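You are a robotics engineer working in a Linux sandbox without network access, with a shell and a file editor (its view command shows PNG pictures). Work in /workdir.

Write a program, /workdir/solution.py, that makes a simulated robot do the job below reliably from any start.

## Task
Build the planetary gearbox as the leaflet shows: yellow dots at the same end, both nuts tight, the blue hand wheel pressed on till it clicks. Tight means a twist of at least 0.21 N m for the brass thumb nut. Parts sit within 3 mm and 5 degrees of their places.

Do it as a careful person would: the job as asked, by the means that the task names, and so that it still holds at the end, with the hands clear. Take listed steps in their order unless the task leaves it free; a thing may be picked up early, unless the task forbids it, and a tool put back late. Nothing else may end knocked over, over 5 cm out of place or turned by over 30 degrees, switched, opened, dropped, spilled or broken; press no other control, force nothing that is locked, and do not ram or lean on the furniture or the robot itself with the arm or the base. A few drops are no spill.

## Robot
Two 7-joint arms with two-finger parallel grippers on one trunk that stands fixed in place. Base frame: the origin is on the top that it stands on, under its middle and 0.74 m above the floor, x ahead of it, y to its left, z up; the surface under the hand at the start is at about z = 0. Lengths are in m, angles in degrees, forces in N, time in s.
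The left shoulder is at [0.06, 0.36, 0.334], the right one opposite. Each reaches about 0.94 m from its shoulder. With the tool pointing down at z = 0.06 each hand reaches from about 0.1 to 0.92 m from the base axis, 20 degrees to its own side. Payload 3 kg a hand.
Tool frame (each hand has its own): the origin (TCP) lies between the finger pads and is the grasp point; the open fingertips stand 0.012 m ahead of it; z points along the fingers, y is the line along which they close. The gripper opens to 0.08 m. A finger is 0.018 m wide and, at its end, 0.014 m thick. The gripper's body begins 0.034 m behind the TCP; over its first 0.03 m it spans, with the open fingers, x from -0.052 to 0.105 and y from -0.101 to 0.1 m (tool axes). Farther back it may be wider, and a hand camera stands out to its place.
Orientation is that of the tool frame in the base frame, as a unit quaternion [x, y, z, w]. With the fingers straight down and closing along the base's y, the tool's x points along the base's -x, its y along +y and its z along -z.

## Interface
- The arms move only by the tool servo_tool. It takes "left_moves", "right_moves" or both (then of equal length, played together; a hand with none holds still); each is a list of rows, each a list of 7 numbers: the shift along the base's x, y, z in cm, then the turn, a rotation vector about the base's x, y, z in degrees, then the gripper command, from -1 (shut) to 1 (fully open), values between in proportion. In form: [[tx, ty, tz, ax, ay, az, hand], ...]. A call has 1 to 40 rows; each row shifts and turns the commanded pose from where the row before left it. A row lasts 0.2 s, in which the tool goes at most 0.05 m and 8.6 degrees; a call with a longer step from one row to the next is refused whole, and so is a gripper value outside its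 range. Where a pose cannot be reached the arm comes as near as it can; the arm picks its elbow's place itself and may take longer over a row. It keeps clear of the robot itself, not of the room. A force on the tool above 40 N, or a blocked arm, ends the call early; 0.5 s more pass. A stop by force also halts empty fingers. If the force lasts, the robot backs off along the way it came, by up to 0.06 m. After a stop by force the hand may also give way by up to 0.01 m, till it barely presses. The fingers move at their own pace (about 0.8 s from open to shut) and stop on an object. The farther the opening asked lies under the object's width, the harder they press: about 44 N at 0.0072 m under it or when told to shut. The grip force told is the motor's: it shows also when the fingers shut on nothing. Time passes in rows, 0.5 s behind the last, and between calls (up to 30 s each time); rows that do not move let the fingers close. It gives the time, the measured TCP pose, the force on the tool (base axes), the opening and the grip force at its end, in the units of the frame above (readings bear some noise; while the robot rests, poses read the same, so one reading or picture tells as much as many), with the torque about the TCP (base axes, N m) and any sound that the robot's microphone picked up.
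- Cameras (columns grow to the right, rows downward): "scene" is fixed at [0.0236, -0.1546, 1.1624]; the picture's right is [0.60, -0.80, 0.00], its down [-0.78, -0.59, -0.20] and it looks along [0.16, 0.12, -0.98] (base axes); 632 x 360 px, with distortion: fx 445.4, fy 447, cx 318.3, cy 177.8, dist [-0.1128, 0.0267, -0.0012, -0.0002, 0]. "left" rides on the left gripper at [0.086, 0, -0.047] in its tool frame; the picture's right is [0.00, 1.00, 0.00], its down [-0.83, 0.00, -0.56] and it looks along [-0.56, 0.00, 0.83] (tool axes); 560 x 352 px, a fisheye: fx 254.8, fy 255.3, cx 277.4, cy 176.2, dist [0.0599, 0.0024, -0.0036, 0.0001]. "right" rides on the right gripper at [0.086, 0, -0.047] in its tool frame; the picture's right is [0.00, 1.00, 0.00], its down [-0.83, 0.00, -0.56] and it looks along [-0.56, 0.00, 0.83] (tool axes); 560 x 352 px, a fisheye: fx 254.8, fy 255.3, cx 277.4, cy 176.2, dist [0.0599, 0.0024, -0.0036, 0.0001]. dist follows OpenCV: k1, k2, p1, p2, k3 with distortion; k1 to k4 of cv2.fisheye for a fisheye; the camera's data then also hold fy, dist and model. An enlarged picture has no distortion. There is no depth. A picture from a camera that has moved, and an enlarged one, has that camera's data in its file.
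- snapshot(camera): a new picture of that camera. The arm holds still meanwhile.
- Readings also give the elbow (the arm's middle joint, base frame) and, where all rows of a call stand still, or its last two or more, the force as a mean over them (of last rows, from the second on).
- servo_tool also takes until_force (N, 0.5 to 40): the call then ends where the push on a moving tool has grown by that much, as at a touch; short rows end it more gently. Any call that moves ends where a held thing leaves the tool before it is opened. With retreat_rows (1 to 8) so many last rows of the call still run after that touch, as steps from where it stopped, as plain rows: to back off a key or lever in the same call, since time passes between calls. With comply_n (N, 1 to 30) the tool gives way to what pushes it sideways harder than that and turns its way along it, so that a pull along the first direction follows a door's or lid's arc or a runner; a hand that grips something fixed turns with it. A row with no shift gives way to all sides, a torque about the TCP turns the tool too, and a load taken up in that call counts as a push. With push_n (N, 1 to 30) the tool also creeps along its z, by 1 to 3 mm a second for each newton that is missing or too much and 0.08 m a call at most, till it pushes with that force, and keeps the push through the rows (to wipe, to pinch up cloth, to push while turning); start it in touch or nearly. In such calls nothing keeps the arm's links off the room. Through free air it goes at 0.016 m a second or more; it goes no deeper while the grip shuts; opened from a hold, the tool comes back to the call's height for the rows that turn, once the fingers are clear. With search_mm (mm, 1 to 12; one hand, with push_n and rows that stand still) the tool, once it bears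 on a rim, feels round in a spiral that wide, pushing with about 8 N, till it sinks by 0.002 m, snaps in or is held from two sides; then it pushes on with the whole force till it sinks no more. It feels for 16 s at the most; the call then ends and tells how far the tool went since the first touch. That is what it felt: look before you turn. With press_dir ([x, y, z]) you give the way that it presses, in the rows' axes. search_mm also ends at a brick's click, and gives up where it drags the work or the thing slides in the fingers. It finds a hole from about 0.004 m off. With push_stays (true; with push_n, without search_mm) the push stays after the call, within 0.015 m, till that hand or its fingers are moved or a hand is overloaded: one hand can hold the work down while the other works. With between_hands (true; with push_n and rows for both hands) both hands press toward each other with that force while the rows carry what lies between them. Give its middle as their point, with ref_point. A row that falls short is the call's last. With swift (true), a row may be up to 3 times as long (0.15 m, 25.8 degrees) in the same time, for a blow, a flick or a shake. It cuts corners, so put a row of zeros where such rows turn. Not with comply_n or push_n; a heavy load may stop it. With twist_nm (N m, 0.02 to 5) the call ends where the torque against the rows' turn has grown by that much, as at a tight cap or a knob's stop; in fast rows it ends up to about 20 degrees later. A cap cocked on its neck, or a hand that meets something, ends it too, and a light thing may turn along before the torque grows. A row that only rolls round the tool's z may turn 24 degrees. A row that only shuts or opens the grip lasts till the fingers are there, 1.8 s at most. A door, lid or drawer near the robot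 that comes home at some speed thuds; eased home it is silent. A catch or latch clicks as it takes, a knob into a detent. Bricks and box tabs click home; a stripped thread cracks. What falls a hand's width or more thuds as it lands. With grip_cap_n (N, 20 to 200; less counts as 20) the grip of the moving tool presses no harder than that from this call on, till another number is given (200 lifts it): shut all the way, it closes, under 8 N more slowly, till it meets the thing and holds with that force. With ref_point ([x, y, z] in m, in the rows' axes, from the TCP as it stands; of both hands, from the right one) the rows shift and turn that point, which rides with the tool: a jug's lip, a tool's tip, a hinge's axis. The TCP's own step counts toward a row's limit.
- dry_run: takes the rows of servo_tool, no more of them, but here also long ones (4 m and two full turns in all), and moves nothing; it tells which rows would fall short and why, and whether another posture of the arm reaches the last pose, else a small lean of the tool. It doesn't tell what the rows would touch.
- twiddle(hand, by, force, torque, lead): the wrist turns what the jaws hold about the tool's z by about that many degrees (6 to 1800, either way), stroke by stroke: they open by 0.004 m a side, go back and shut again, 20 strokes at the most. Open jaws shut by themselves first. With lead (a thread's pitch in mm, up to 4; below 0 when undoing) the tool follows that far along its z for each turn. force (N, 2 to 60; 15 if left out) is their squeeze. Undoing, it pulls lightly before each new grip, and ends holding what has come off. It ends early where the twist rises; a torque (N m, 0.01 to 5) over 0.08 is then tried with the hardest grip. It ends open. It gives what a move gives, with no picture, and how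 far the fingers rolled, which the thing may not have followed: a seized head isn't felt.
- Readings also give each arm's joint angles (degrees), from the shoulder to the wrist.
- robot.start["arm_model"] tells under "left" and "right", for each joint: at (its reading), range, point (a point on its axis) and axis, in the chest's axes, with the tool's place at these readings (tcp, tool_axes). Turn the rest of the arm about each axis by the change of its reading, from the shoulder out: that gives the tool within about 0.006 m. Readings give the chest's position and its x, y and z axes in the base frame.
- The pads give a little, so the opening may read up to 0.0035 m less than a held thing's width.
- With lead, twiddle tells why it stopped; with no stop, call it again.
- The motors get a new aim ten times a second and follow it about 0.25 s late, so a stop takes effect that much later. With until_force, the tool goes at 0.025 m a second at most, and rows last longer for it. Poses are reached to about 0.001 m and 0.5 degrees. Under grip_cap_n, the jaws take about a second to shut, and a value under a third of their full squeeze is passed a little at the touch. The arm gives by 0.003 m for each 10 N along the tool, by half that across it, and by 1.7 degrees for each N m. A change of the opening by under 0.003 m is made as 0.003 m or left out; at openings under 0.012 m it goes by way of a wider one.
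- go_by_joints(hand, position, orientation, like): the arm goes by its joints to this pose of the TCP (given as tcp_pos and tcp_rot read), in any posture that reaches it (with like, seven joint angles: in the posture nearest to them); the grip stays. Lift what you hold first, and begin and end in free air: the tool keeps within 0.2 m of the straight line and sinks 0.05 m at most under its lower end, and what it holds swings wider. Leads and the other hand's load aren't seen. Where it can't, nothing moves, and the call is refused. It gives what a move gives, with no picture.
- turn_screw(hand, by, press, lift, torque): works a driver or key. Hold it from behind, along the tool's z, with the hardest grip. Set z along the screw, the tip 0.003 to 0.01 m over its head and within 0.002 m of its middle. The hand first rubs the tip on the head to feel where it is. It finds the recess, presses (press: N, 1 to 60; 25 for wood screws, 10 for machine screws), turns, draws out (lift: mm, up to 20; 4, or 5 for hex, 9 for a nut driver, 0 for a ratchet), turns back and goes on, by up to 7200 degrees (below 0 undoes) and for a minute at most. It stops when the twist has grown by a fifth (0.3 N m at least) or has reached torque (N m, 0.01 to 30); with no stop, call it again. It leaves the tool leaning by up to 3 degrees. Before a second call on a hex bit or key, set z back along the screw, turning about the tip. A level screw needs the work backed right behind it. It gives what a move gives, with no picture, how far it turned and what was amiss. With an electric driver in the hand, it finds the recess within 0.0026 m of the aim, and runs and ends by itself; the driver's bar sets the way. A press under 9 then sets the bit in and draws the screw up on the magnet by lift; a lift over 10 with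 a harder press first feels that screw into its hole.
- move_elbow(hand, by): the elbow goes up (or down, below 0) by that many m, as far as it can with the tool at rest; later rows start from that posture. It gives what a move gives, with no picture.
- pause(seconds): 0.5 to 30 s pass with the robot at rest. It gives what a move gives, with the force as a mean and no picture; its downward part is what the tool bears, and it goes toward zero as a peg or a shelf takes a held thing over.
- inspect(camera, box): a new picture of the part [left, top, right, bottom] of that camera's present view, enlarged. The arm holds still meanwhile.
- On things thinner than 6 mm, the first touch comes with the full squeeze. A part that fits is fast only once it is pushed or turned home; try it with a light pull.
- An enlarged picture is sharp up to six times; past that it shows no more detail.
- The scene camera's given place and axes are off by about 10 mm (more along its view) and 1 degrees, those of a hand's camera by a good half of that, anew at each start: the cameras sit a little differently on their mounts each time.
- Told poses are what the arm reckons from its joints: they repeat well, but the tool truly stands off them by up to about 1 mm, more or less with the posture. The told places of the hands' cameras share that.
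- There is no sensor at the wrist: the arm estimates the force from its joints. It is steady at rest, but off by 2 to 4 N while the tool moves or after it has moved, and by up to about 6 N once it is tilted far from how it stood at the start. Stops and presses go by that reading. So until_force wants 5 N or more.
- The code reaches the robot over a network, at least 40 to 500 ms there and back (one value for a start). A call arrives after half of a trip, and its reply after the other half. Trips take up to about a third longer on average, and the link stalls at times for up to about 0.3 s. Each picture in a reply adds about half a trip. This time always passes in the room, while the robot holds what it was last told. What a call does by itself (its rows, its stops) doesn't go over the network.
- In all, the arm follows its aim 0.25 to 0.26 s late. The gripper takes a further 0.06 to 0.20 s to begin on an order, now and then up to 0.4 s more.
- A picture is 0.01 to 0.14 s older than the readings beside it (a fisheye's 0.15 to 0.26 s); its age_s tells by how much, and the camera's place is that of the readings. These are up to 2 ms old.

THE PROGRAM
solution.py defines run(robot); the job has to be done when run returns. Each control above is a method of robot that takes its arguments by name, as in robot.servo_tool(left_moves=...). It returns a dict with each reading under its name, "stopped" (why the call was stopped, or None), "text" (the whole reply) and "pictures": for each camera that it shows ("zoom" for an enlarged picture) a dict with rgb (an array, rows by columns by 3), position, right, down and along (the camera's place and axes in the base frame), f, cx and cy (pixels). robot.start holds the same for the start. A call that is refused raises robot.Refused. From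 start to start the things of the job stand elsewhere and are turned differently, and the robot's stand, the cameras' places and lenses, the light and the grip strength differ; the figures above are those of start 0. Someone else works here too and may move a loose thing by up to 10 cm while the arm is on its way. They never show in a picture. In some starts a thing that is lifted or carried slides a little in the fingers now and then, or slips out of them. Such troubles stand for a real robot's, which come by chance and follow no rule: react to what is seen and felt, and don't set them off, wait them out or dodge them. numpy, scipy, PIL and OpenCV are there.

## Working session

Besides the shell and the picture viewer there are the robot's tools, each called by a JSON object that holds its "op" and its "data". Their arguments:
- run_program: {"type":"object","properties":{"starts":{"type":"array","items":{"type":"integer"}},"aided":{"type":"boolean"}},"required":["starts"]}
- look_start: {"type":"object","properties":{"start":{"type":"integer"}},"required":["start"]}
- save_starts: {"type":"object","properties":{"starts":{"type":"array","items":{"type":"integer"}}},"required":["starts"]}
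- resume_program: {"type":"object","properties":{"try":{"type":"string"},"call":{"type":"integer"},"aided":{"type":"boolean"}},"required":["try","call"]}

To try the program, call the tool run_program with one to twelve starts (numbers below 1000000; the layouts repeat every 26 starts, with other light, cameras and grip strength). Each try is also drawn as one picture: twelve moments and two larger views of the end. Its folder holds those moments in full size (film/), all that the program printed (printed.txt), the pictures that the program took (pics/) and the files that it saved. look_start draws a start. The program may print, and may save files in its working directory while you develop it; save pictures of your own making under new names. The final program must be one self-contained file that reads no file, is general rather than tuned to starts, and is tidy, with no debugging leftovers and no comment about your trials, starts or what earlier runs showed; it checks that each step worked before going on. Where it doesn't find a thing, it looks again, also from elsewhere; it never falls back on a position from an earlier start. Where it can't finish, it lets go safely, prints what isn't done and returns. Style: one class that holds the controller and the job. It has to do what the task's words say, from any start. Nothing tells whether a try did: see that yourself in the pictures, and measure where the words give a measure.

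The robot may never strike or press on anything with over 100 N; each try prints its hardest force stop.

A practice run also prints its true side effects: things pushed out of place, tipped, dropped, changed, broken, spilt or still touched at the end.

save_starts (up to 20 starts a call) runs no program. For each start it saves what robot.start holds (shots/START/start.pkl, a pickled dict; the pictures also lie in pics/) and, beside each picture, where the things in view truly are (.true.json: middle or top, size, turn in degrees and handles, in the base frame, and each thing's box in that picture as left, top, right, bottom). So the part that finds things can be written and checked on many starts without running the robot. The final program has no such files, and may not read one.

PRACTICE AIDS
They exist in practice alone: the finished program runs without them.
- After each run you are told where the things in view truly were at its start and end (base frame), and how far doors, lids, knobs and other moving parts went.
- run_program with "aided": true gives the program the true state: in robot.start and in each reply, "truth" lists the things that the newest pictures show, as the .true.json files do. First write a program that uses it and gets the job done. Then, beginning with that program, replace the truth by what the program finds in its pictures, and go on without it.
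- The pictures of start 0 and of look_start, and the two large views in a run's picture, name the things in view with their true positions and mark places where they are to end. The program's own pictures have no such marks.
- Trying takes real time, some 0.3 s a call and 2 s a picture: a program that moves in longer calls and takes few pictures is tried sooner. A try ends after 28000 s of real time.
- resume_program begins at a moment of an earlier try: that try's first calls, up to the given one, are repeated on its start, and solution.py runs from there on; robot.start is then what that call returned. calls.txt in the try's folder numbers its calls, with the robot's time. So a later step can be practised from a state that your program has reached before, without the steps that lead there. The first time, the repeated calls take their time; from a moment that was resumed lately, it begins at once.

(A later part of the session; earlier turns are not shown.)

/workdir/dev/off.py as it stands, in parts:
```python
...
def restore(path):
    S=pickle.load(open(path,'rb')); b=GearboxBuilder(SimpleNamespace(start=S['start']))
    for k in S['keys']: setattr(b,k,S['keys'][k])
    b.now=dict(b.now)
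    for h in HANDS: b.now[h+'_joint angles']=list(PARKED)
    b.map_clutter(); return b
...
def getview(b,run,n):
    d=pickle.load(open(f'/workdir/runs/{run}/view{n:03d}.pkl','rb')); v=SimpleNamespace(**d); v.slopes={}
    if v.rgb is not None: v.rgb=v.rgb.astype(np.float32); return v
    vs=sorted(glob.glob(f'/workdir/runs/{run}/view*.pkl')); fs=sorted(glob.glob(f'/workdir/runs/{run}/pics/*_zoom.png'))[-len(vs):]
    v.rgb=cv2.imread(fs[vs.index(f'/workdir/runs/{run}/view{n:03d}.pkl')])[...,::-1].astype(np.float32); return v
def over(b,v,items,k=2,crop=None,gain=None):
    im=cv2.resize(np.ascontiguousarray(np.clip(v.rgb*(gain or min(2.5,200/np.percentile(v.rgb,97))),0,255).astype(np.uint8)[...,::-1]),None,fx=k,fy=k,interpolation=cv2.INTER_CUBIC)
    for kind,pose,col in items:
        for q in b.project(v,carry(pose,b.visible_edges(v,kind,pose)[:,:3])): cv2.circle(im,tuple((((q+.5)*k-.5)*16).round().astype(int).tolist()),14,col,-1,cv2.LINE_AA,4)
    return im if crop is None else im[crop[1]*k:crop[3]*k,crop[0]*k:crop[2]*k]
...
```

```bash
cd /workdir; cat src/b_motion.py
```

```text
Stuck = RuntimeError


class GearboxBuilder:
    """The controller of both arms, and the job."""

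    def __init__(self, robot):
        self.robot = robot
        self.now = robot.start
        self.random = np.random.default_rng(0)
        self.arms = {hand: self.arm_of(hand) for hand in HANDS}
        self.loose = []      # parts seen on the table
        self.fitted = []     # (kind, pose on the base) of what is built
        self.base = None
        self.seen, self.bare = np.zeros((2, *MAP_SHAPE), bool)
        self.clutter = None  # distances to whatever is neither table nor a part
        self.views = []      # the wide views of the table
        self.last_seen = []  # where a part went missing
        self.dropped = False  # whether anything has slipped out of the fingers
        self.refused = []    # (hand, posture) that did not work for the present step
        self.foot_room = FOOT_ROOM[0]
        self.first_yaw = 0.0  # of the grips that are tried
        self.known_seats = {}
        self.regrips = 0     # how often the present step's part was gripped anew after it slid
        self.wall_x, self.wall_y = 0.70, -0.52

    def note(self, *words):
        pass

    # ------------------------------------------------------------ kinematics

    def arm_of(self, hand):
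        """Link lengths, camera and state of one arm."""
        model = self.now['arm_model'][hand]
        points = np.array(model['point'] + [model['tcp']]) + self.now['chest position']
        axes, signs, links = np.eye(3), [], []
        for i, name in enumerate(JOINT_AXES):
            signs.append(np.sign(axes[:, 'xyz'.index(name)] @ model['axis'][i]))
            axes = axes @ turn(name, signs[i] * model['at'][i])
            links.append(axes.T @ (points[i + 1] - points[i]))
        lens = self.now['pictures'][hand]
        offset = (lens['position'] - self.now[hand + '_tcp_pos']) @ self.camera_axes(lens) @ CAMERA_TURN.T
        return SimpleNamespace(
            shoulder=points[0], signs=np.array(signs), links=np.array(links), limits=np.array(model['range']),
            tool=axes.T @ np.array(model['tool_axes']).T, lens=lens, told_mount=frame(offset, CAMERA_TURN),
            mount=frame(offset, CAMERA_TURN), aim=self.tool(hand), opening=0.08, load=None, pivot=np.zeros(3))

    def tool(self, hand):
        return frame(self.now[hand + '_tcp_pos'], Rotation.from_quat(self.now[hand + '_tcp_rot']).as_matrix())

    def joints(self, hand):
        return np.array(self.now[hand + '_joint angles'])

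    def link_poses(self, hand, joints):
        """Poses of the seven links and the tool, for rows of joint angles."""
        arm = self.arms[hand]
        angles = np.atleast_2d(joints) * arm.signs
        axes, point, poses = np.eye(3), arm.shoulder, []
        for i, name in enumerate(JOINT_AXES):
            axes = axes @ turn(name, angles[:, i])
            poses.append(frame(point, axes))
            point = point + axes @ arm.links[i]
        return np.stack(poses + [frame(point, axes @ arm.tool)], 1)

    def solutions(self, hand, pose):
        """All postures that reach a tool pose, for a fine sweep of the last joint."""
        arm = self.arms[hand]
        upper, fore = arm.links[1] + arm.links[2], arm.links[3] + arm.links[4]
        roll = np.arange(*arm.limits[6], 2.0) * arm.signs[6]
        flange = pose[:3, :3] @ arm.tool.T
        wrist = flange @ turn('z', -roll)
        span = pose[:3, 3] - flange @ arm.links[6] - wrist @ arm.links[5] - arm.shoulder
        a, b = length(upper), length(fore)
        with np.errstate(invalid='ignore', divide='ignore'):
            elbow = np.degrees(np.arccos((length(span) ** 2 - a * a - b * b) / (2 * a * b))
                               + np.arctan2(upper[0], upper[2]) - np.arctan2(fore[0], fore[2]))
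            bend = turn('y', elbow)
            own, span, pin = unit(upper + bend @ fore), unit(span), wrist[:, :, 1]
            along, slant = (bend[:, :, 2] * own).sum(1), (pin * span).sum(1)
            across = pin - slant[:, None] * span
            swing = np.arccos(-along * slant / (np.sqrt(1 - along ** 2) * length(across)))[:, None]
            own_side, across, found = unit(bend[:, :, 2] - along[:, None] * own), unit(across), []
            for way in (1, -1):
                side = np.cos(swing) * across + way * np.sin(swing) * np.cross(span, across)
                top = (np.stack([span, side, np.cross(span, side)], 2)
                       @ np.stack([own, own_side, np.cross(own, own_side)], 1))
                rest = transposed(top @ bend) @ wrist
                for flip in (1, -1):
                    found.append(np.c_[np.degrees(np.c_[
                        np.arctan2(flip * top[:, 1, 2], flip * top[:, 0, 2]), flip * np.arccos(top[:, 2, 2]),
                        np.arctan2(flip * top[:, 2, 1], -flip * top[:, 2, 0]), np.radians(elbow),
                        np.arctan2(-rest[:, 0, 1], rest[:, 1, 1]), np.arctan2(-rest[:, 2, 0], rest[:, 2, 2])]), roll])
            middle = arm.limits.mean(1)
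            joints = (np.concatenate(found) * arm.signs - middle + 180) % 360 - 180 + middle
            return joints[self.limit_room(hand, joints) > 1.5]

    def limit_room(self, hand, joints):
        limits = self.arms[hand].limits
        return np.minimum(joints - limits[:, 0], limits[:, 1] - joints).min(-1)

    def rates(self, hand, joints):
        """How the tool shifts and turns (0.3 m to the radian) with each joint, for rows of joint angles."""
        poses = self.link_poses(hand, joints)
        axes = np.stack([poses[:, i, :3, 'xyz'.index(name)] for i, name in enumerate(JOINT_AXES)], 1)
        return np.concatenate([np.cross(axes, poses[:, 7:, :3, 3] - poses[:, :7, :3, 3]), 0.3 * axes], 2)

    def agility(self, hand, joints):
        """How far postures are from one in which the tool cannot move some way."""
        rates = self.rates(hand, joints)
        return np.sqrt(np.abs(np.linalg.eigvalsh(transposed(rates) @ rates)[:, 0]))

    def follow(self, hand, joints, pose):
        """The posture near another that reaches a pose close by; the last joint takes what it can."""
        ease = np.array([1, 1, 1, 1, 1, 1, 10]) * self.arms[hand].signs
        for _ in range(3):
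            tool = self.link_poses(hand, joints)[0, 7]
            miss = np.r_[(pose - tool)[:3, 3], 0.3 * tool[:3, :3] @ difference(tool, pose)[3:]]
            joints = joints + np.abs(ease) * np.degrees(np.linalg.pinv(self.rates(hand, joints)[0].T * ease) @ miss)
        return joints

    def usable(self, hand, joints):
        """Which postures are sound and unlike those that were refused."""
        joints = np.atleast_2d(joints)
        good = (joints[:, 5] < 140) & (joints[:, 3] > 32) & (self.agility(hand, joints) > 0.05)
        for side, bad in self.refused:
            good &= (side != hand) | (length(joints - bad) > 25)
        return good

    # ------------------------------------------------------------ clearance

    @staticmethod
    def other(hand):
        return HANDS[1 - HANDS.index(hand)]

    @staticmethod
    def hand_points(opening):
        finger = FINGER_POINTS + [0, opening / 2, 0]
        return np.concatenate([BODY_POINTS, finger, finger * [1, -1, 1]])

    @staticmethod
    def columns_of(kind, pose):
        """The upright columns that hold a part at a pose."""
        columns, slant = PARTS[kind].columns, length(pose[:2, 2])
        half = (columns[:, 4] - columns[:, 3]) / 2
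        middles = carry(pose, np.c_[columns[:, :2], columns[:, 3] + half])
        rise = half * abs(pose[2, 2]) + columns[:, 2] * slant
        return np.c_[middles[:, :2], np.hypot(columns[:, 2], half * slant), middles[:, 2] - rise, middles[:, 2] + rise]

    def columns(self, without=None):
        """The columns of all known parts."""
        things = [(part.kind, part.pose) for part in self.loose if part is not without]
        if self.base is not None:
            things += [('base', self.base)] + [(kind, self.base @ seat) for kind, seat in self.fitted]
        return np.concatenate([np.empty((0, 5))] + [self.columns_of(*thing) for thing in things])

    def ball_centres(self, poses):
        links = poses[:, ARM_LINKS]
        return np.einsum('nkij,kj->nki', links[..., :3, :3], ARM_BALLS[:, 1:4]) + links[..., :3, 3]

    def robot_balls(self, hand, other_joints=None):
        """Balls that cover what this hand's arm must keep off: mast, feet and the other arm."""
        other = self.other(hand)
        poses = self.link_poses(other, self.joints(other) if other_joints is None else other_joints)
        gripper = carry(poses[0, 7], np.array([[0, -0.06, -0.03], [0, 0, -0.03], [0, 0.06, -0.03], [0.07, 0, -0.06]]))
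        feet = [FOOT_BALLS + [*self.arms[side].shoulder[:2], 0, 0] for side in HANDS]
        return np.concatenate([MAST_BALLS, np.c_[self.ball_centres(poses)[0], ARM_BALLS[:, 4]],
                               np.c_[gripper, np.full(4, 0.055)], *feet])

    @staticmethod
    def ball_gap(points, radii, balls):
        """Least gap between balls and each row of points."""
        flat = points.reshape(-1, 3)
        reach = balls[:, 3:] + np.max(radii) + 0.06
        balls = balls[((balls[:, :3] > flat.min(0) - reach) & (balls[:, :3] < flat.max(0) + reach)).all(1)]
        if not len(balls):
            return np.full(len(points), 0.06)
        return ((cdist(flat, balls[:, :3]) - balls[:, 3]).min(1).reshape(points.shape[:2]) - radii).min(1)

    @staticmethod
    def column_gap(points, radii, columns):
        """Least gap between columns, taken as reaching down to the table, and each row of points."""
        flat = points.reshape(-1, 3)
        reach = np.max(radii) + 0.06
        low, high = flat.min(0) - reach, flat.max(0) + reach
        columns = columns[((columns[:, :2] + columns[:, 2:3] > low[:2]) & (columns[:, :2] - columns[:, 2:3] < high[:2])).all(1)
                          & (columns[:, 4] > low[2])]
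        if not len(columns):
            return np.full(len(points), 0.06)
        beside, above = cdist(flat[:, :2], columns[:, :2]) - columns[:, 2], flat[:, 2:] - columns[:, 4]
        gap = np.where((beside > 0) & (above > 0), np.hypot(beside, above), np.maximum(beside, above))
        return (gap.min(1).reshape(points.shape[:2]) - radii).min(1)

    def foot_gap(self, points, radii):
        """Least gap between each row of points and the room that the robot keeps round the feet of its arms."""
        return self.column_gap(points, radii, np.array([[*arm.shoulder[:2], self.foot_room, 0, 0.155]
                                                        for arm in self.arms.values()]))

    def robot_gap(self, hand, points, radii, other_joints=None):
        """Least gap between each row of points and the rest of the robot, less the room that it keeps round itself."""
        balls = self.robot_balls(hand, other_joints)
        balls[len(MAST_BALLS):, 3] += 0.01
        return np.minimum(self.ball_gap(points, radii, balls), self.foot_gap(points, radii))

    def room_gap(self, points, radii):
        """Least gap between the walls or the clutter on the table and each row of points."""
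        x, y, z = np.moveaxis(points, -1, 0)
        gap = np.minimum(np.minimum(self.wall_x - x, x + 0.45), y - self.wall_y)
        if self.clutter is None:
            near = np.minimum(z - 0.12, np.maximum((z - LEAFLET_SLOPE * (x - 0.485)) / 2, z - 0.3))
        else:
            cells = (points.reshape(-1, 3) - [*MAP_CORNER, 0]).T / (2 * MAP_CELL)
            near = ndimage.map_coordinates(self.clutter, cells, order=1, mode='nearest').reshape(z.shape)
            near += np.maximum(np.maximum(z - 0.4, -x), 0)
        return (np.minimum(gap, near) - radii).min(1)

    def hand_gap(self, hand, poses, opening, columns, other_joints=None):
        """Gaps of the gripper at some poses: to the parts, and to the room and the robot."""
        points = carry(poses, self.hand_points(opening))
        table = points[:, :len(BODY_POINTS), 2].min(1)
        robot = self.robot_gap(hand, points, 0, other_joints)
        return np.minimum(self.column_gap(points, 0, columns), table), np.minimum(self.room_gap(points, 0), robot)

    def arm_gap(self, hand, joints, other_joints=None):
        """Gap of the arm's links to the room, the parts and the rest of the robot."""
        centres, radii = self.ball_centres(self.link_poses(hand, joints)), ARM_BALLS[:, 4]
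        moving, outer, inner = ARM_LINKS > 1, ARM_LINKS > 3, ARM_LINKS < 2
        own = length(centres[:, outer, None] - centres[:, None, inner]) - radii[outer, None] - radii[inner]
        return np.min([self.room_gap(centres[:, moving], radii[moving]), own.min((1, 2)) - 0.018,
                       self.robot_gap(hand, centres[:, moving], radii[moving], other_joints),
                       3 * self.column_gap(centres[:, outer], radii[outer], self.columns()) + 0.006,
                       (centres[..., 2] - radii).min(1) - 0.02], 0)

    def travel_gap(self, hand, joints):
        """Gap of the whole arm and its load in free air."""
        arm = self.arms[hand]
        tools = self.link_poses(hand, joints)[:, 7]
        points = self.hand_points(arm.opening)[::3]
        if arm.load:
            columns = PARTS[arm.load.kind].columns
            rim = columns[:, None, :3] * [1, 1, 0] + columns[:, None, 2:3] * heading(np.arange(0, 360, 30))
            points = np.r_[points, carry(arm.load.pose, rim.reshape(-1, 3))]
        points = carry(tools, points)
        return np.min([self.arm_gap(hand, joints), self.room_gap(points, 0), points[..., 2].min(1) - 0.05,
                       self.robot_gap(hand, points, 0),
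                       self.column_gap(points, 0, self.columns())], 0)

    # ------------------------------------------------------------ planning

    def posture(self, hand, poses, other_joints=None):
        """The best (cost, joints) at the first pose from which the arm can follow the others, or None."""
        first = trail = cost = None
        for pose in poses:
            joints = self.solutions(hand, pose)
            joints = joints[self.usable(hand, joints)]
            if len(joints):
                gap = self.arm_gap(hand, joints, other_joints)
                joints, gap = joints[gap > 0.008], gap[gap > 0.008]
            if not len(joints):
                return None
            strain = (np.clip(1 - self.limit_room(hand, joints) / 20, 0, 1) ** 2
                      + 2 * np.clip(1 - gap / 0.04, 0, 1) ** 2 + np.clip(1 - joints[:, 3] / 70, 0, 1)
                      + 3 * np.clip(1 - self.agility(hand, joints) / 0.1, 0, 1) ** 2 + 4 * (np.abs(joints[:, 4]) > 110))
            if first is None:
                first, trail = joints, joints
                cost = (strain + length(joints[:, [0, 2, 4]] * [0.3, 1, 1]) / 150
                        + length(joints - self.joints(hand)) / 500)
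                continue
            steps = cdist(trail, joints)
            nearest, fits = steps.argmin(1), steps.min(1) < 40
            if not fits.any():
                return None
            first, trail, cost = first[fits], joints[nearest][fits], (cost + strain[nearest] / len(poses))[fits]
        return cost.min(), first[cost.argmin()]

    def way_is_free(self, hand, a, b):
        count = int(np.abs(b - a).max() / 2.5) + 3
        gap = self.travel_gap(hand, np.linspace(a, b, count))
        tips = self.link_poses(hand, np.linspace(a, b, count))[:, 7, :3, 3]
        straight = length(np.cross(tips - tips[0], unit(tips[-1] - tips[0]))).max() < 0.17
        wanted = np.minimum(0.02, np.minimum(gap[0] + 0.15 * length(tips - tips[0]),
                                             gap[-1] + 0.15 * length(tips - tips[-1])) - 0.004)
        return (gap > wanted).all() and straight and tips[:, 2].min() > tips[[0, -1], 2].min() - 0.04

    def route(self, hand, goal, direct=True):
        """Postures that lead to the goal through free air, or None."""
        start = self.joints(hand)
        if direct and self.way_is_free(hand, start, goal):
            return [goal]
        from_start, to_goal = [[start]], [[goal]]
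        for attempt in range(160):
            spread = min(attempt / 60, 1.0)
            ends = [side[self.random.integers(len(side))][-1] for side in (from_start, to_goal)]
            share = 0.5 + spread * self.random.uniform(-0.5, 0.5)
            via = ends[0] + share * (ends[1] - ends[0]) + spread * self.random.normal(0, 20, 7) * (attempt % 2)
            if not attempt % 2:
                tips = self.link_poses(hand, [*ends, via])[:, 7]
                place = tips[0, :3, 3] + share * (tips[1, :3, 3] - tips[0, :3, 3]) + spread * self.random.normal(0, 0.08, 3)
                place[2] = tips[:2, 2, 3].min() + 0.02 + 0.3 * spread * self.random.random()
                options = self.solutions(hand, frame(place, tips[2, :3, :3]))
                if not len(options):
                    continue
                via = options[length(options - via).argmin()]
            if self.limit_room(hand, via) < 3 or not self.usable(hand, via)[0] or self.travel_gap(hand, via)[0] < 0.02:
                continue
            links = []
            for side in (from_start, to_goal):
                nearest = sorted(side, key=lambda way: length(way[-1] - via) + 60 * len(way))[:2]
                way = next((way for way in nearest if self.way_is_free(hand, way[-1], via)), None)
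                if way:
                    links.append(way + [via])
                    side.append(links[-1])
            if len(links) == 2:
                return links[0][1:] + links[1][-2::-1]
        return None

    # ------------------------------------------------------------ moving

    def take_reply(self, hand, reply):
        """Keeps a move's readings, and tells why it was stopped, if it was."""
        self.now = reply
        if reply['stopped']:
            self.arms[hand].aim = self.tool(hand)
        return reply['stopped']

    def go_by_route(self, hand, goal):
        """Takes the arm by its joints to a posture, and tells whether it got there."""
        for attempt in range(3):
            route = self.route(hand, goal, direct=attempt == 0)
            if route is None:
                break
            try:
                for joints in route:
                    pose = self.link_poses(hand, joints)[0, 7]
                    reply = self.robot.go_by_joints(
                        hand=hand, position=pose[:3, 3].tolist(), like=joints.tolist(),
                        orientation=Rotation.from_matrix(pose[:3, :3]).as_quat().tolist())
                    self.arms[hand].aim = pose
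                    if self.take_reply(hand, reply):
                        self.refused.append((hand, joints))
                        return False
                return True
            except self.robot.Refused:
                self.refused.append((hand, joints))
        return False

    def travel(self, hand, goal):
        """Takes the arm through free air to a posture, and tells whether it got there.

        Close to the foot of an arm, the last of the way goes straight down.
        """
        if np.abs(goal - self.joints(hand)).max() < 0.5:
            return True
        pose, points = self.link_poses(hand, goal)[0, 7], self.hand_points(0.08)
        above, rise = goal, 0.0
        while self.foot_gap(carry(raised(pose, rise)[None], points), 0)[0] < 0.012:
            rise += 0.02
            above = self.follow(hand, above, raised(pose, rise))
        there = self.limit_room(hand, above) > 1 and self.go_by_route(hand, above)
        if there and rise:
            there = self.can_reach(hand, pose) and not self.move(hand, pose, 0.1, rest=1)
        if not there:
            self.refused.append((hand, goal))
        return there

    def can_reach(self, hand, pose):
        """Asks the robot whether the tool can go straight to a pose; if not, keeps farther from a foot near it."""
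        if 'fall short' not in self.robot.dry_run(**{hand + '_moves': self.rows(hand, pose, 0.1)})['text']:
            return True
        self.refused.append((hand, self.joints(hand)))
        gap = self.foot_gap(carry(pose[None], self.hand_points(self.arms[hand].opening)), 0)[0]
        self.note('cannot reach', gap * 1000, self.foot_room * 1000)
        if gap + self.foot_room < FOOT_ROOM[1] + 2 * MM:
            self.foot_room += max(gap - MM, MM)
        return False

    def start_afresh(self):
        """Forgets which postures did not work, and tries other grips."""
        self.refused, self.foot_room, self.known_seats = [], FOOT_ROOM[0], {}
        self.first_yaw = (self.first_yaw + 3.8) % 10

    def rows(self, hand, pose, speed=0.15):
        """Rows that take the commanded pose straight to another."""
        arm = self.arms[hand]
        shift = pose[:3, 3] - arm.aim[:3, 3]
        twist = Rotation.from_matrix(pose[:3, :3] @ arm.aim[:3, :3].T).as_rotvec(degrees=True)
        count = int(np.clip(np.ceil(max(length(shift) / (0.2 * speed), length(twist) / 8)), 1, 36))
        return [[*(100 * shift / count).tolist(), *(twist / count).tolist(), arm.opening / 0.04 - 1]] * count

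    def still(self, hand, count):
        return [[0] * 6 + [self.arms[hand].opening / 0.04 - 1]] * count

    def servo(self, hand, rows, **options):
        """Plays rows, and tells why they were stopped, if they were."""
        arm = self.arms[hand]
        for row in rows:
            arm.aim = frame(arm.aim[:3, 3] + np.array(row[:3]) / 100,
                            Rotation.from_rotvec(row[3:6], degrees=True).as_matrix() @ arm.aim[:3, :3])
        return self.take_reply(hand, self.robot.servo_tool(**{hand + '_moves': rows}, **options))

    def move(self, hand, pose, speed=0.15, rest=0, **options):
        return self.servo(hand, self.rows(hand, pose, speed) + self.still(hand, rest), **options)

    def park(self, hand):
        return np.abs(self.joints(hand) - PARKED).max() < 8 or self.travel(hand, PARKED)
```

```bash
cd /workdir; ls runs/056_start99 | head -80 | tr '\n' ' '; cat dev/montage.py; cat > /tmp/m1.py <<'E'
import sys; sys.path.insert(0,'/workdir/dev')
from off import *
b=restore('/workdir/runs/056_start99/s4.pkl')
ims=[]
for n in (148,151,159,160):
    try:
        v=getview(b,'056_start99',n); im=over(b,v,[],k=1); ims.append(cv2.resize(im,(640,640)))
    except Exception as e: print(n,e)
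cv2.imwrite('/tmp/a.png',np.vstack([np.hstack(ims[:2]),np.hstack(ims[2:])]))
print(v.rgb.shape)
E
OMP_NUM_THREADS=1 python3 /tmp/m1.py
```

```text
calls.txt film film.png fit007.jpg fit010.jpg fit013.jpg fit017.jpg fit020.jpg fit023.jpg fit029.jpg fit032.jpg fit035.jpg fit038.jpg fit041.jpg fit046.jpg fit049.jpg fit052.jpg fit055.jpg fit058.jpg fit061.jpg fit069.jpg fit070.jpg fit081.jpg fit086.jpg fit095.jpg fit096.jpg fit105.jpg fit111.jpg fit119.jpg fit120.jpg fit128.jpg fit132.jpg fit140.jpg fit141.jpg fit148.jpg fit151.jpg fit159.jpg fit160.jpg fit185.jpg fit188.jpg fit196.jpg fit197.jpg fit205.jpg fit210.jpg fit219.jpg fit220.jpg fit227.jpg fit230.jpg fit239.jpg fit240.jpg fit276.jpg fit286.jpg fit287.jpg fit321.jpg fit331.jpg fit332.jpg fit368.jpg fit378.jpg fit379.jpg fit414.jpg fit423.jpg fit424.jpg fit459.jpg fit469.jpg fit470.jpg fit505.jpg fit515.jpg fit516.jpg fit552.jpg fit562.jpg fit563.jpg log.txt pics printed.txt s0.pkl s1.pkl s2.pkl s3.pkl s4.pkl s5.pkl import sys, cv2, numpy as np
def montage(files, out, cols=2, scale=1.0):
    ims=[cv2.imread(f) if isinstance(f,str) else f for f in files]
    ims=[cv2.resize(i,None,fx=scale,fy=scale,interpolation=cv2.INTER_CUBIC if scale>1 else cv2.INTER_AREA) for i in ims]
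    h=max(i.shape[0] for i in ims); w=max(i.shape[1] for i in ims)
    rows=(len(ims)+cols-1)//cols
    M=np.zeros((rows*h,cols*w,3),np.uint8)
    for k,i in enumerate(ims):
        M[k//cols*h:k//cols*h+i.shape[0],k%cols*w:k%cols*w+i.shape[1]]=i
    cv2.imwrite(out,M)
if __name__=='__main__':
    montage(sys.argv[4:],sys.argv[1],int(sys.argv[2]),float(sys.argv[3]))
(560, 560, 3)
```

View /tmp/a.png

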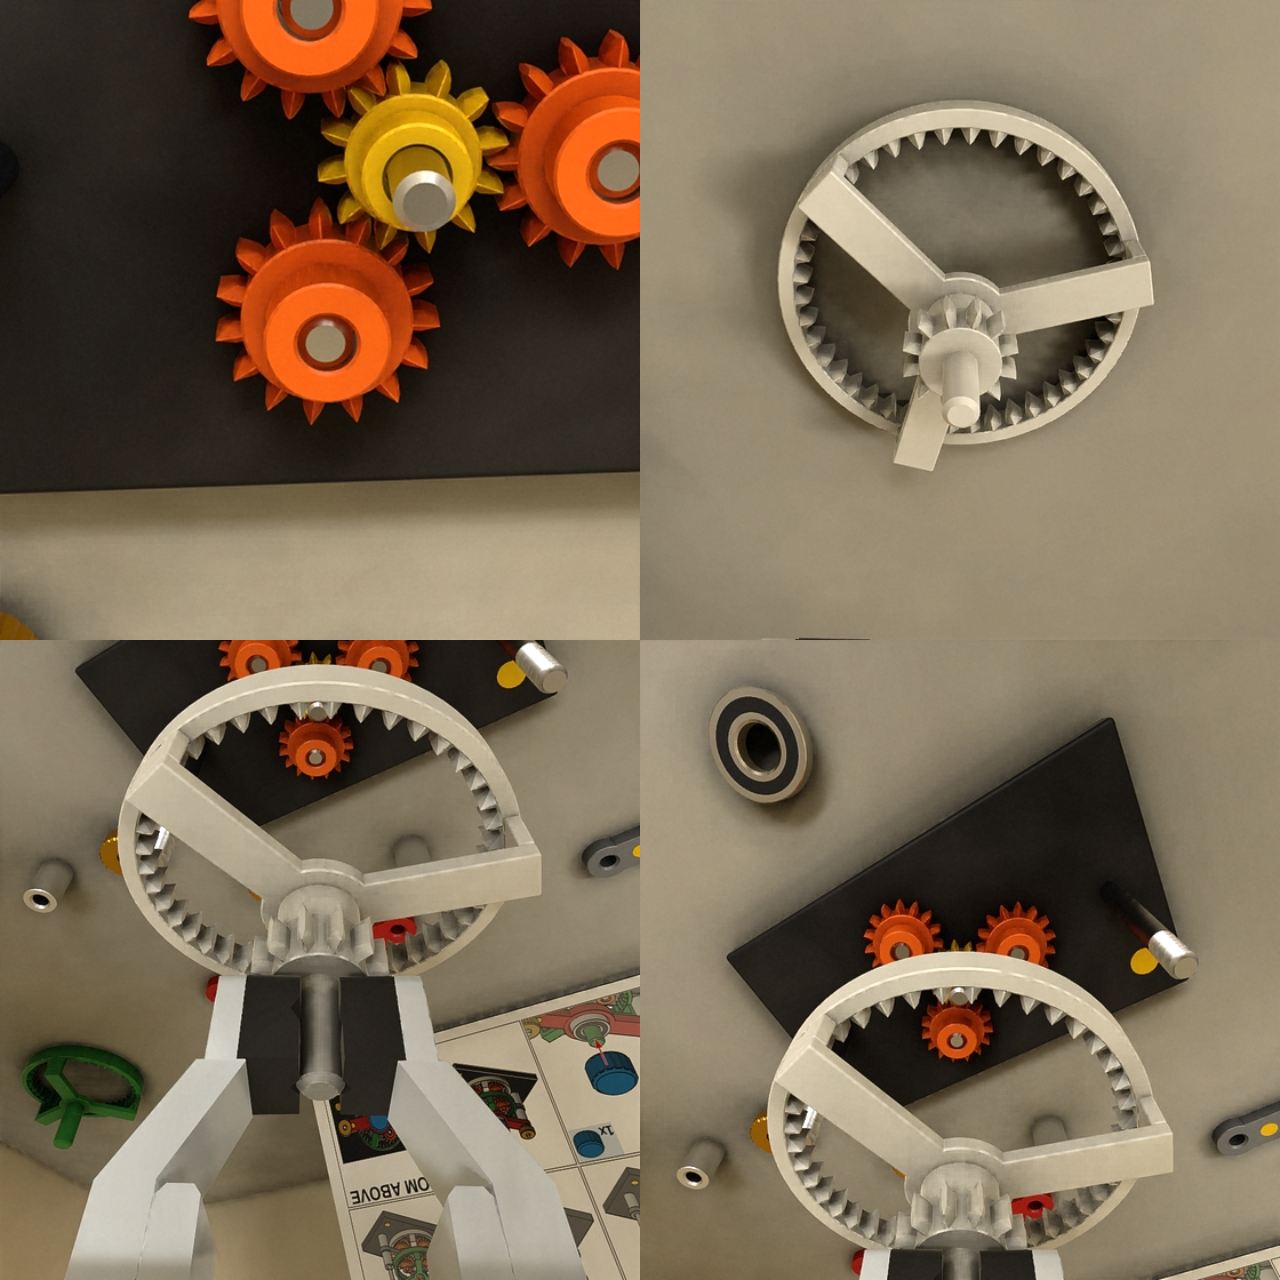

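```bash
cd /workdir; ls runs/056_start99/pics | head -20; ls runs/048_start48/pics | wc -l; ls runs/046_start57/view*.pkl | wc -l; df -h /workdir | tail -1; cat src/d_survey.py | sed -n 1,140p
```

```text
000_left.json
000_left.png
000_right.json
000_right.png
000_scene.json
000_scene.png
004_zoom.json
004_zoom.png
008_zoom.json
008_zoom.png
012_zoom.json
012_zoom.png
016_zoom.json
016_zoom.png
021_zoom.json
021_zoom.png
024_zoom.json
024_zoom.png
028_zoom.json
028_zoom.png
134
119
/dev/vda        252G   12G   70G  14% /
    # ------------------------------------------------------------ finding things

    def robot_in(self, view):
        """The pixels of a view that the robot itself may cover."""
        covered = np.zeros(view.rgb.shape[:2], np.uint8)
        own = np.c_[self.ball_centres(self.link_poses(view.hand, view.joints[view.hand]))[0], ARM_BALLS[:, 4]]
        balls = np.r_[self.robot_balls(view.hand, view.joints[self.other(view.hand)]), own[ARM_LINKS < 4]]
        shell = unit(lattice(*[(-1, -0.4, 0.4, 1)] * 3))
        fingers = np.r_[FINGER_POINTS + [0.004, 0, 0.004], FINGER_POINTS - [0.004, 0.004, 0], FINGER_POINTS + [0, 0.012, 0.004]]
        clouds = [ball[:3] + (ball[3] + 0.006) * shell for ball in balls]
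        clouds += [carry(view.tool, (fingers + [0, view.opening / 2, 0]) * [1, side, 1]) for side in (-1, 1)]
        for cloud in clouds:
            cloud = cloud[carry(inverse(self.camera(view)), cloud)[:, 2] > 0.03]
            if len(cloud):
                cv2.fillConvexPoly(covered, cv2.convexHull(self.project(view, cloud).astype(np.int32)), 1)
        return covered > 0

    @staticmethod
    def map_cells(points):
        """Columns and rows of the map at some points."""
        return (points[..., 1::-1] - MAP_CORNER[::-1]) / MAP_CELL

    def table_in(self, view):
        """The cells of the map that a view shows, and those of them that are bare table."""
        grey = np.log(cv2.GaussianBlur(view.rgb, (0, 0), 1.6).mean(2) + 10)
        red, _, blue = cv2.split(np.log(cv2.GaussianBlur(view.rgb, (0, 0), 2.5) + 6))
        plain = np.ones(grey.shape, bool)
        for channel, limit in ((grey, 0.007), (red - blue, 0.004)):
            slope = np.hypot(cv2.Sobel(channel, -1, 1, 0), cv2.Sobel(channel, -1, 0, 1)) / 8
            plain &= slope < limit + 2.5 * np.percentile(slope, 25)
        layers = np.dstack([~self.robot_in(view), ndimage.binary_erosion(plain), grey]).astype(np.float32)
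        seen, plain, grey = cv2.split(self.sample(layers, self.project(view, MAP_POINTS)))
        seen = (seen > 0.9) & (length(MAP_POINTS[..., :2] - self.camera(view)[:2, 3]) < 0.55)
        labels, count = ndimage.label(ndimage.binary_opening(seen & (plain > 0.9)))
        trusted = labels[(self.bare & (MAP_X < 0.46) | MAP_MIDDLE) & (labels > 0)]
        if not len(trusted):
            return seen, labels < 0
        shades = ndimage.mean(grey, labels, np.arange(count + 1))
        table = (np.bincount(trusted, minlength=count + 1) > 250) & (np.abs(shades - np.median(shades[trusted])) < 0.45)
        return seen, table[labels]

    def map_table(self, view):
        """Adds a view to the map, and sets the walls where the bare table is last seen."""
        seen, bare = self.table_in(view)
        self.seen |= seen
        self.bare |= bare
        front = MAP_X[:, 0] < 0.5
        shown, open_ = self.seen[front].sum(0), ndimage.binary_erosion(self.bare[front], np.ones((1, 7))).sum(0)
        ends = (MAP_Y[0] < -0.5) & ((shown < 40) | (open_ < 0.25 * shown))
        self.wall_y = min(MAP_Y[0, ends].max(), -0.52)
        self.wall_x = np.clip(MAP_X[self.bare.sum(1) > 20, 0].max(initial=0) + 0.012, 0.7, 0.73)
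        return bare

    def spot(self, view, bare, kinds=KINDS):
        """Everything in a view that looks like a part, with a score each."""
        if bare.sum() < 1000:
            return []
        eye, level, cell = self.camera(view)[:3, 3], 0.018, 0.9 * MM
        table = MAP_POINTS[bare]
        corner = table[:, :2].min(0) - 0.02
        cells = ((table[:, :2].max(0) + 0.02 - corner) / cell).astype(int)
        slopes = self.slopes(self.from_above(view, level, corner, cell, cells), 0.9)
        white, found = self.table_colour(view, bare), []
        for kind in kinds:
            part = PARTS[kind]
            z, _, radii = part.mark
            gain = (eye[2] - level) / (eye[2] - z * MM)
            radii = np.array(radii) * MM * gain / cell
            u, v = np.meshgrid(*[np.arange(-int(radii.max()) - 2, int(radii.max()) + 3)] * 2)
            rings = np.clip(1 - np.abs(np.hypot(u, v) - radii[:, None, None]), 0, 1)
            rings = (rings / rings.sum((1, 2), keepdims=True)).mean(0) / (u * u + v * v + 1e-9)
            scores = (cv2.filter2D(slopes[..., 0], -1, rings * (u * u - v * v))
                      + cv2.filter2D(slopes[..., 1], -1, rings * 2 * u * v))
            for peak in np.argwhere((scores > 0.55) & (scores == cv2.dilate(scores, np.ones((15, 15))))):
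                mark = eye + (np.r_[corner + peak * cell, level] - eye) / gain
                if self.tint_misfit(view, mark, part.tints, white) > 1:
                    continue
                pose, score = upright(mark * [1, 1, 0]), scores[tuple(peak)]
                if part.radius > 0.04:
                    pose, score = self.fit_to_mark(view, kind, mark)
                if score > (0.78 if part.radius < 0.04 else 0.7 if part.mark[1][0] else 0.5) and self.bare_share(bare, pose, part.radius) > 0.35:
                    found.append(SimpleNamespace(kind=kind, pose=pose, score=score))
        return found

    def table_colour(self, view, bare):
        return np.median(self.sample(view.rgb, self.project(view, MAP_POINTS[bare][None, ::17]))[0], 0)

    def tint(self, view, centre, radius, white):
        """Redness, blueness and brightness of a level ring, against the table's colour."""
        ring = self.project(view, centre + radius * MM * heading(np.arange(0, 360, 15)))
        red, green, blue = (np.median(self.sample(view.rgb, ring[None])[0], 0) + 2) / (white + 2)
        total = red + green + blue
        return np.array([(red - green) / total, (blue - green) / total, np.log(total / 3)])

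    def tint_misfit(self, view, centre, tints, white):
        """Under one where the rings round a point have the colours named."""
        return max(np.max(np.abs(self.tint(view, centre, radius, white) - TINTS[name][0]) / TINTS[name][1])
                   for radius, name in tints)

    def fit_to_mark(self, view, kind, mark):
        """The pose of a large part whose rim or yellow dot is known, and how well its edges fit."""
        z, offset, _ = PARTS[kind].mark
        yaws = np.arange(0, 360, 3.0 if offset[0] else 360.0)
        pose = self.search([view], kind, upright(mark - turn('z', yaws) @ [*offset, z] * MM, yaws), 2.5 * MM, 1.2 * MM).pose
        fit = self.refine(view, kind, pose, (0.01, 0.01, 0.01, 0.1, 0.1, 5), width=2.5 * MM)
        centre = self.on_level(view, self.project(view, carry(fit.pose, np.array([[0, 0, z * MM]])))[0], z * MM)
        shown = len(self.visible_edges(view, kind, fit.pose)) / len(PARTS[kind].edges)
        return upright(centre * [1, 1, 0], yaw_of(fit.pose)), (fit.support + 0.15) * min(1, shown / 0.5)

    def bare_share(self, bare, pose, radius):
        """On what share of its sides a thing has bare table next to it."""
        around = pose[:3, 3] + (radius + np.array([0.01, 0.02, 0.03]))[:, None, None] * heading(np.arange(0, 360, 10))
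        return self.sample(bare.astype(np.float32), self.map_cells(around)).max(0).mean()

    def overlap(self, a, b):
        """Whether two parts would stand in each other."""
        first, second = self.columns_of(a.kind, a.pose), self.columns_of(b.kind, b.pose)
        return (cdist(first[:, :2], second[:, :2]) - first[:, 2:3] - second[:, 2]).min() < -0.004

    def is_new(self, part):
        """Whether a part stands clear of all that is known."""
        return not any(self.overlap(part, other) for other in [*self.loose, SimpleNamespace(kind='base', pose=self.base)])

    def take_stock(self, sightings):
        """Adds parts to the list of loose ones, the large and the clear ones first."""
        for part in sorted(sightings, key=lambda part: -part.score - (PARTS[part.kind].radius > 0.04)):
            if part.kind in self.missing() and self.is_new(part):
                self.loose.append(part)

    def forget(self, part):
        """Strikes a part off the list, and takes the table where it stood as bare."""
        before = self.explained(0.018)
        self.loose = [other for other in self.loose if other is not part]
        self.bare |= before & ~self.explained(0.018)

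    def missing(self):
        """The kinds of part of which some are neither built in nor seen on the table."""
        known = ['base'] + [part.kind for part in self.loose] + [kind for kind, _ in self.fitted]
        return [kind for kind, part in PARTS.items() if known.count(kind) < part.count]
```

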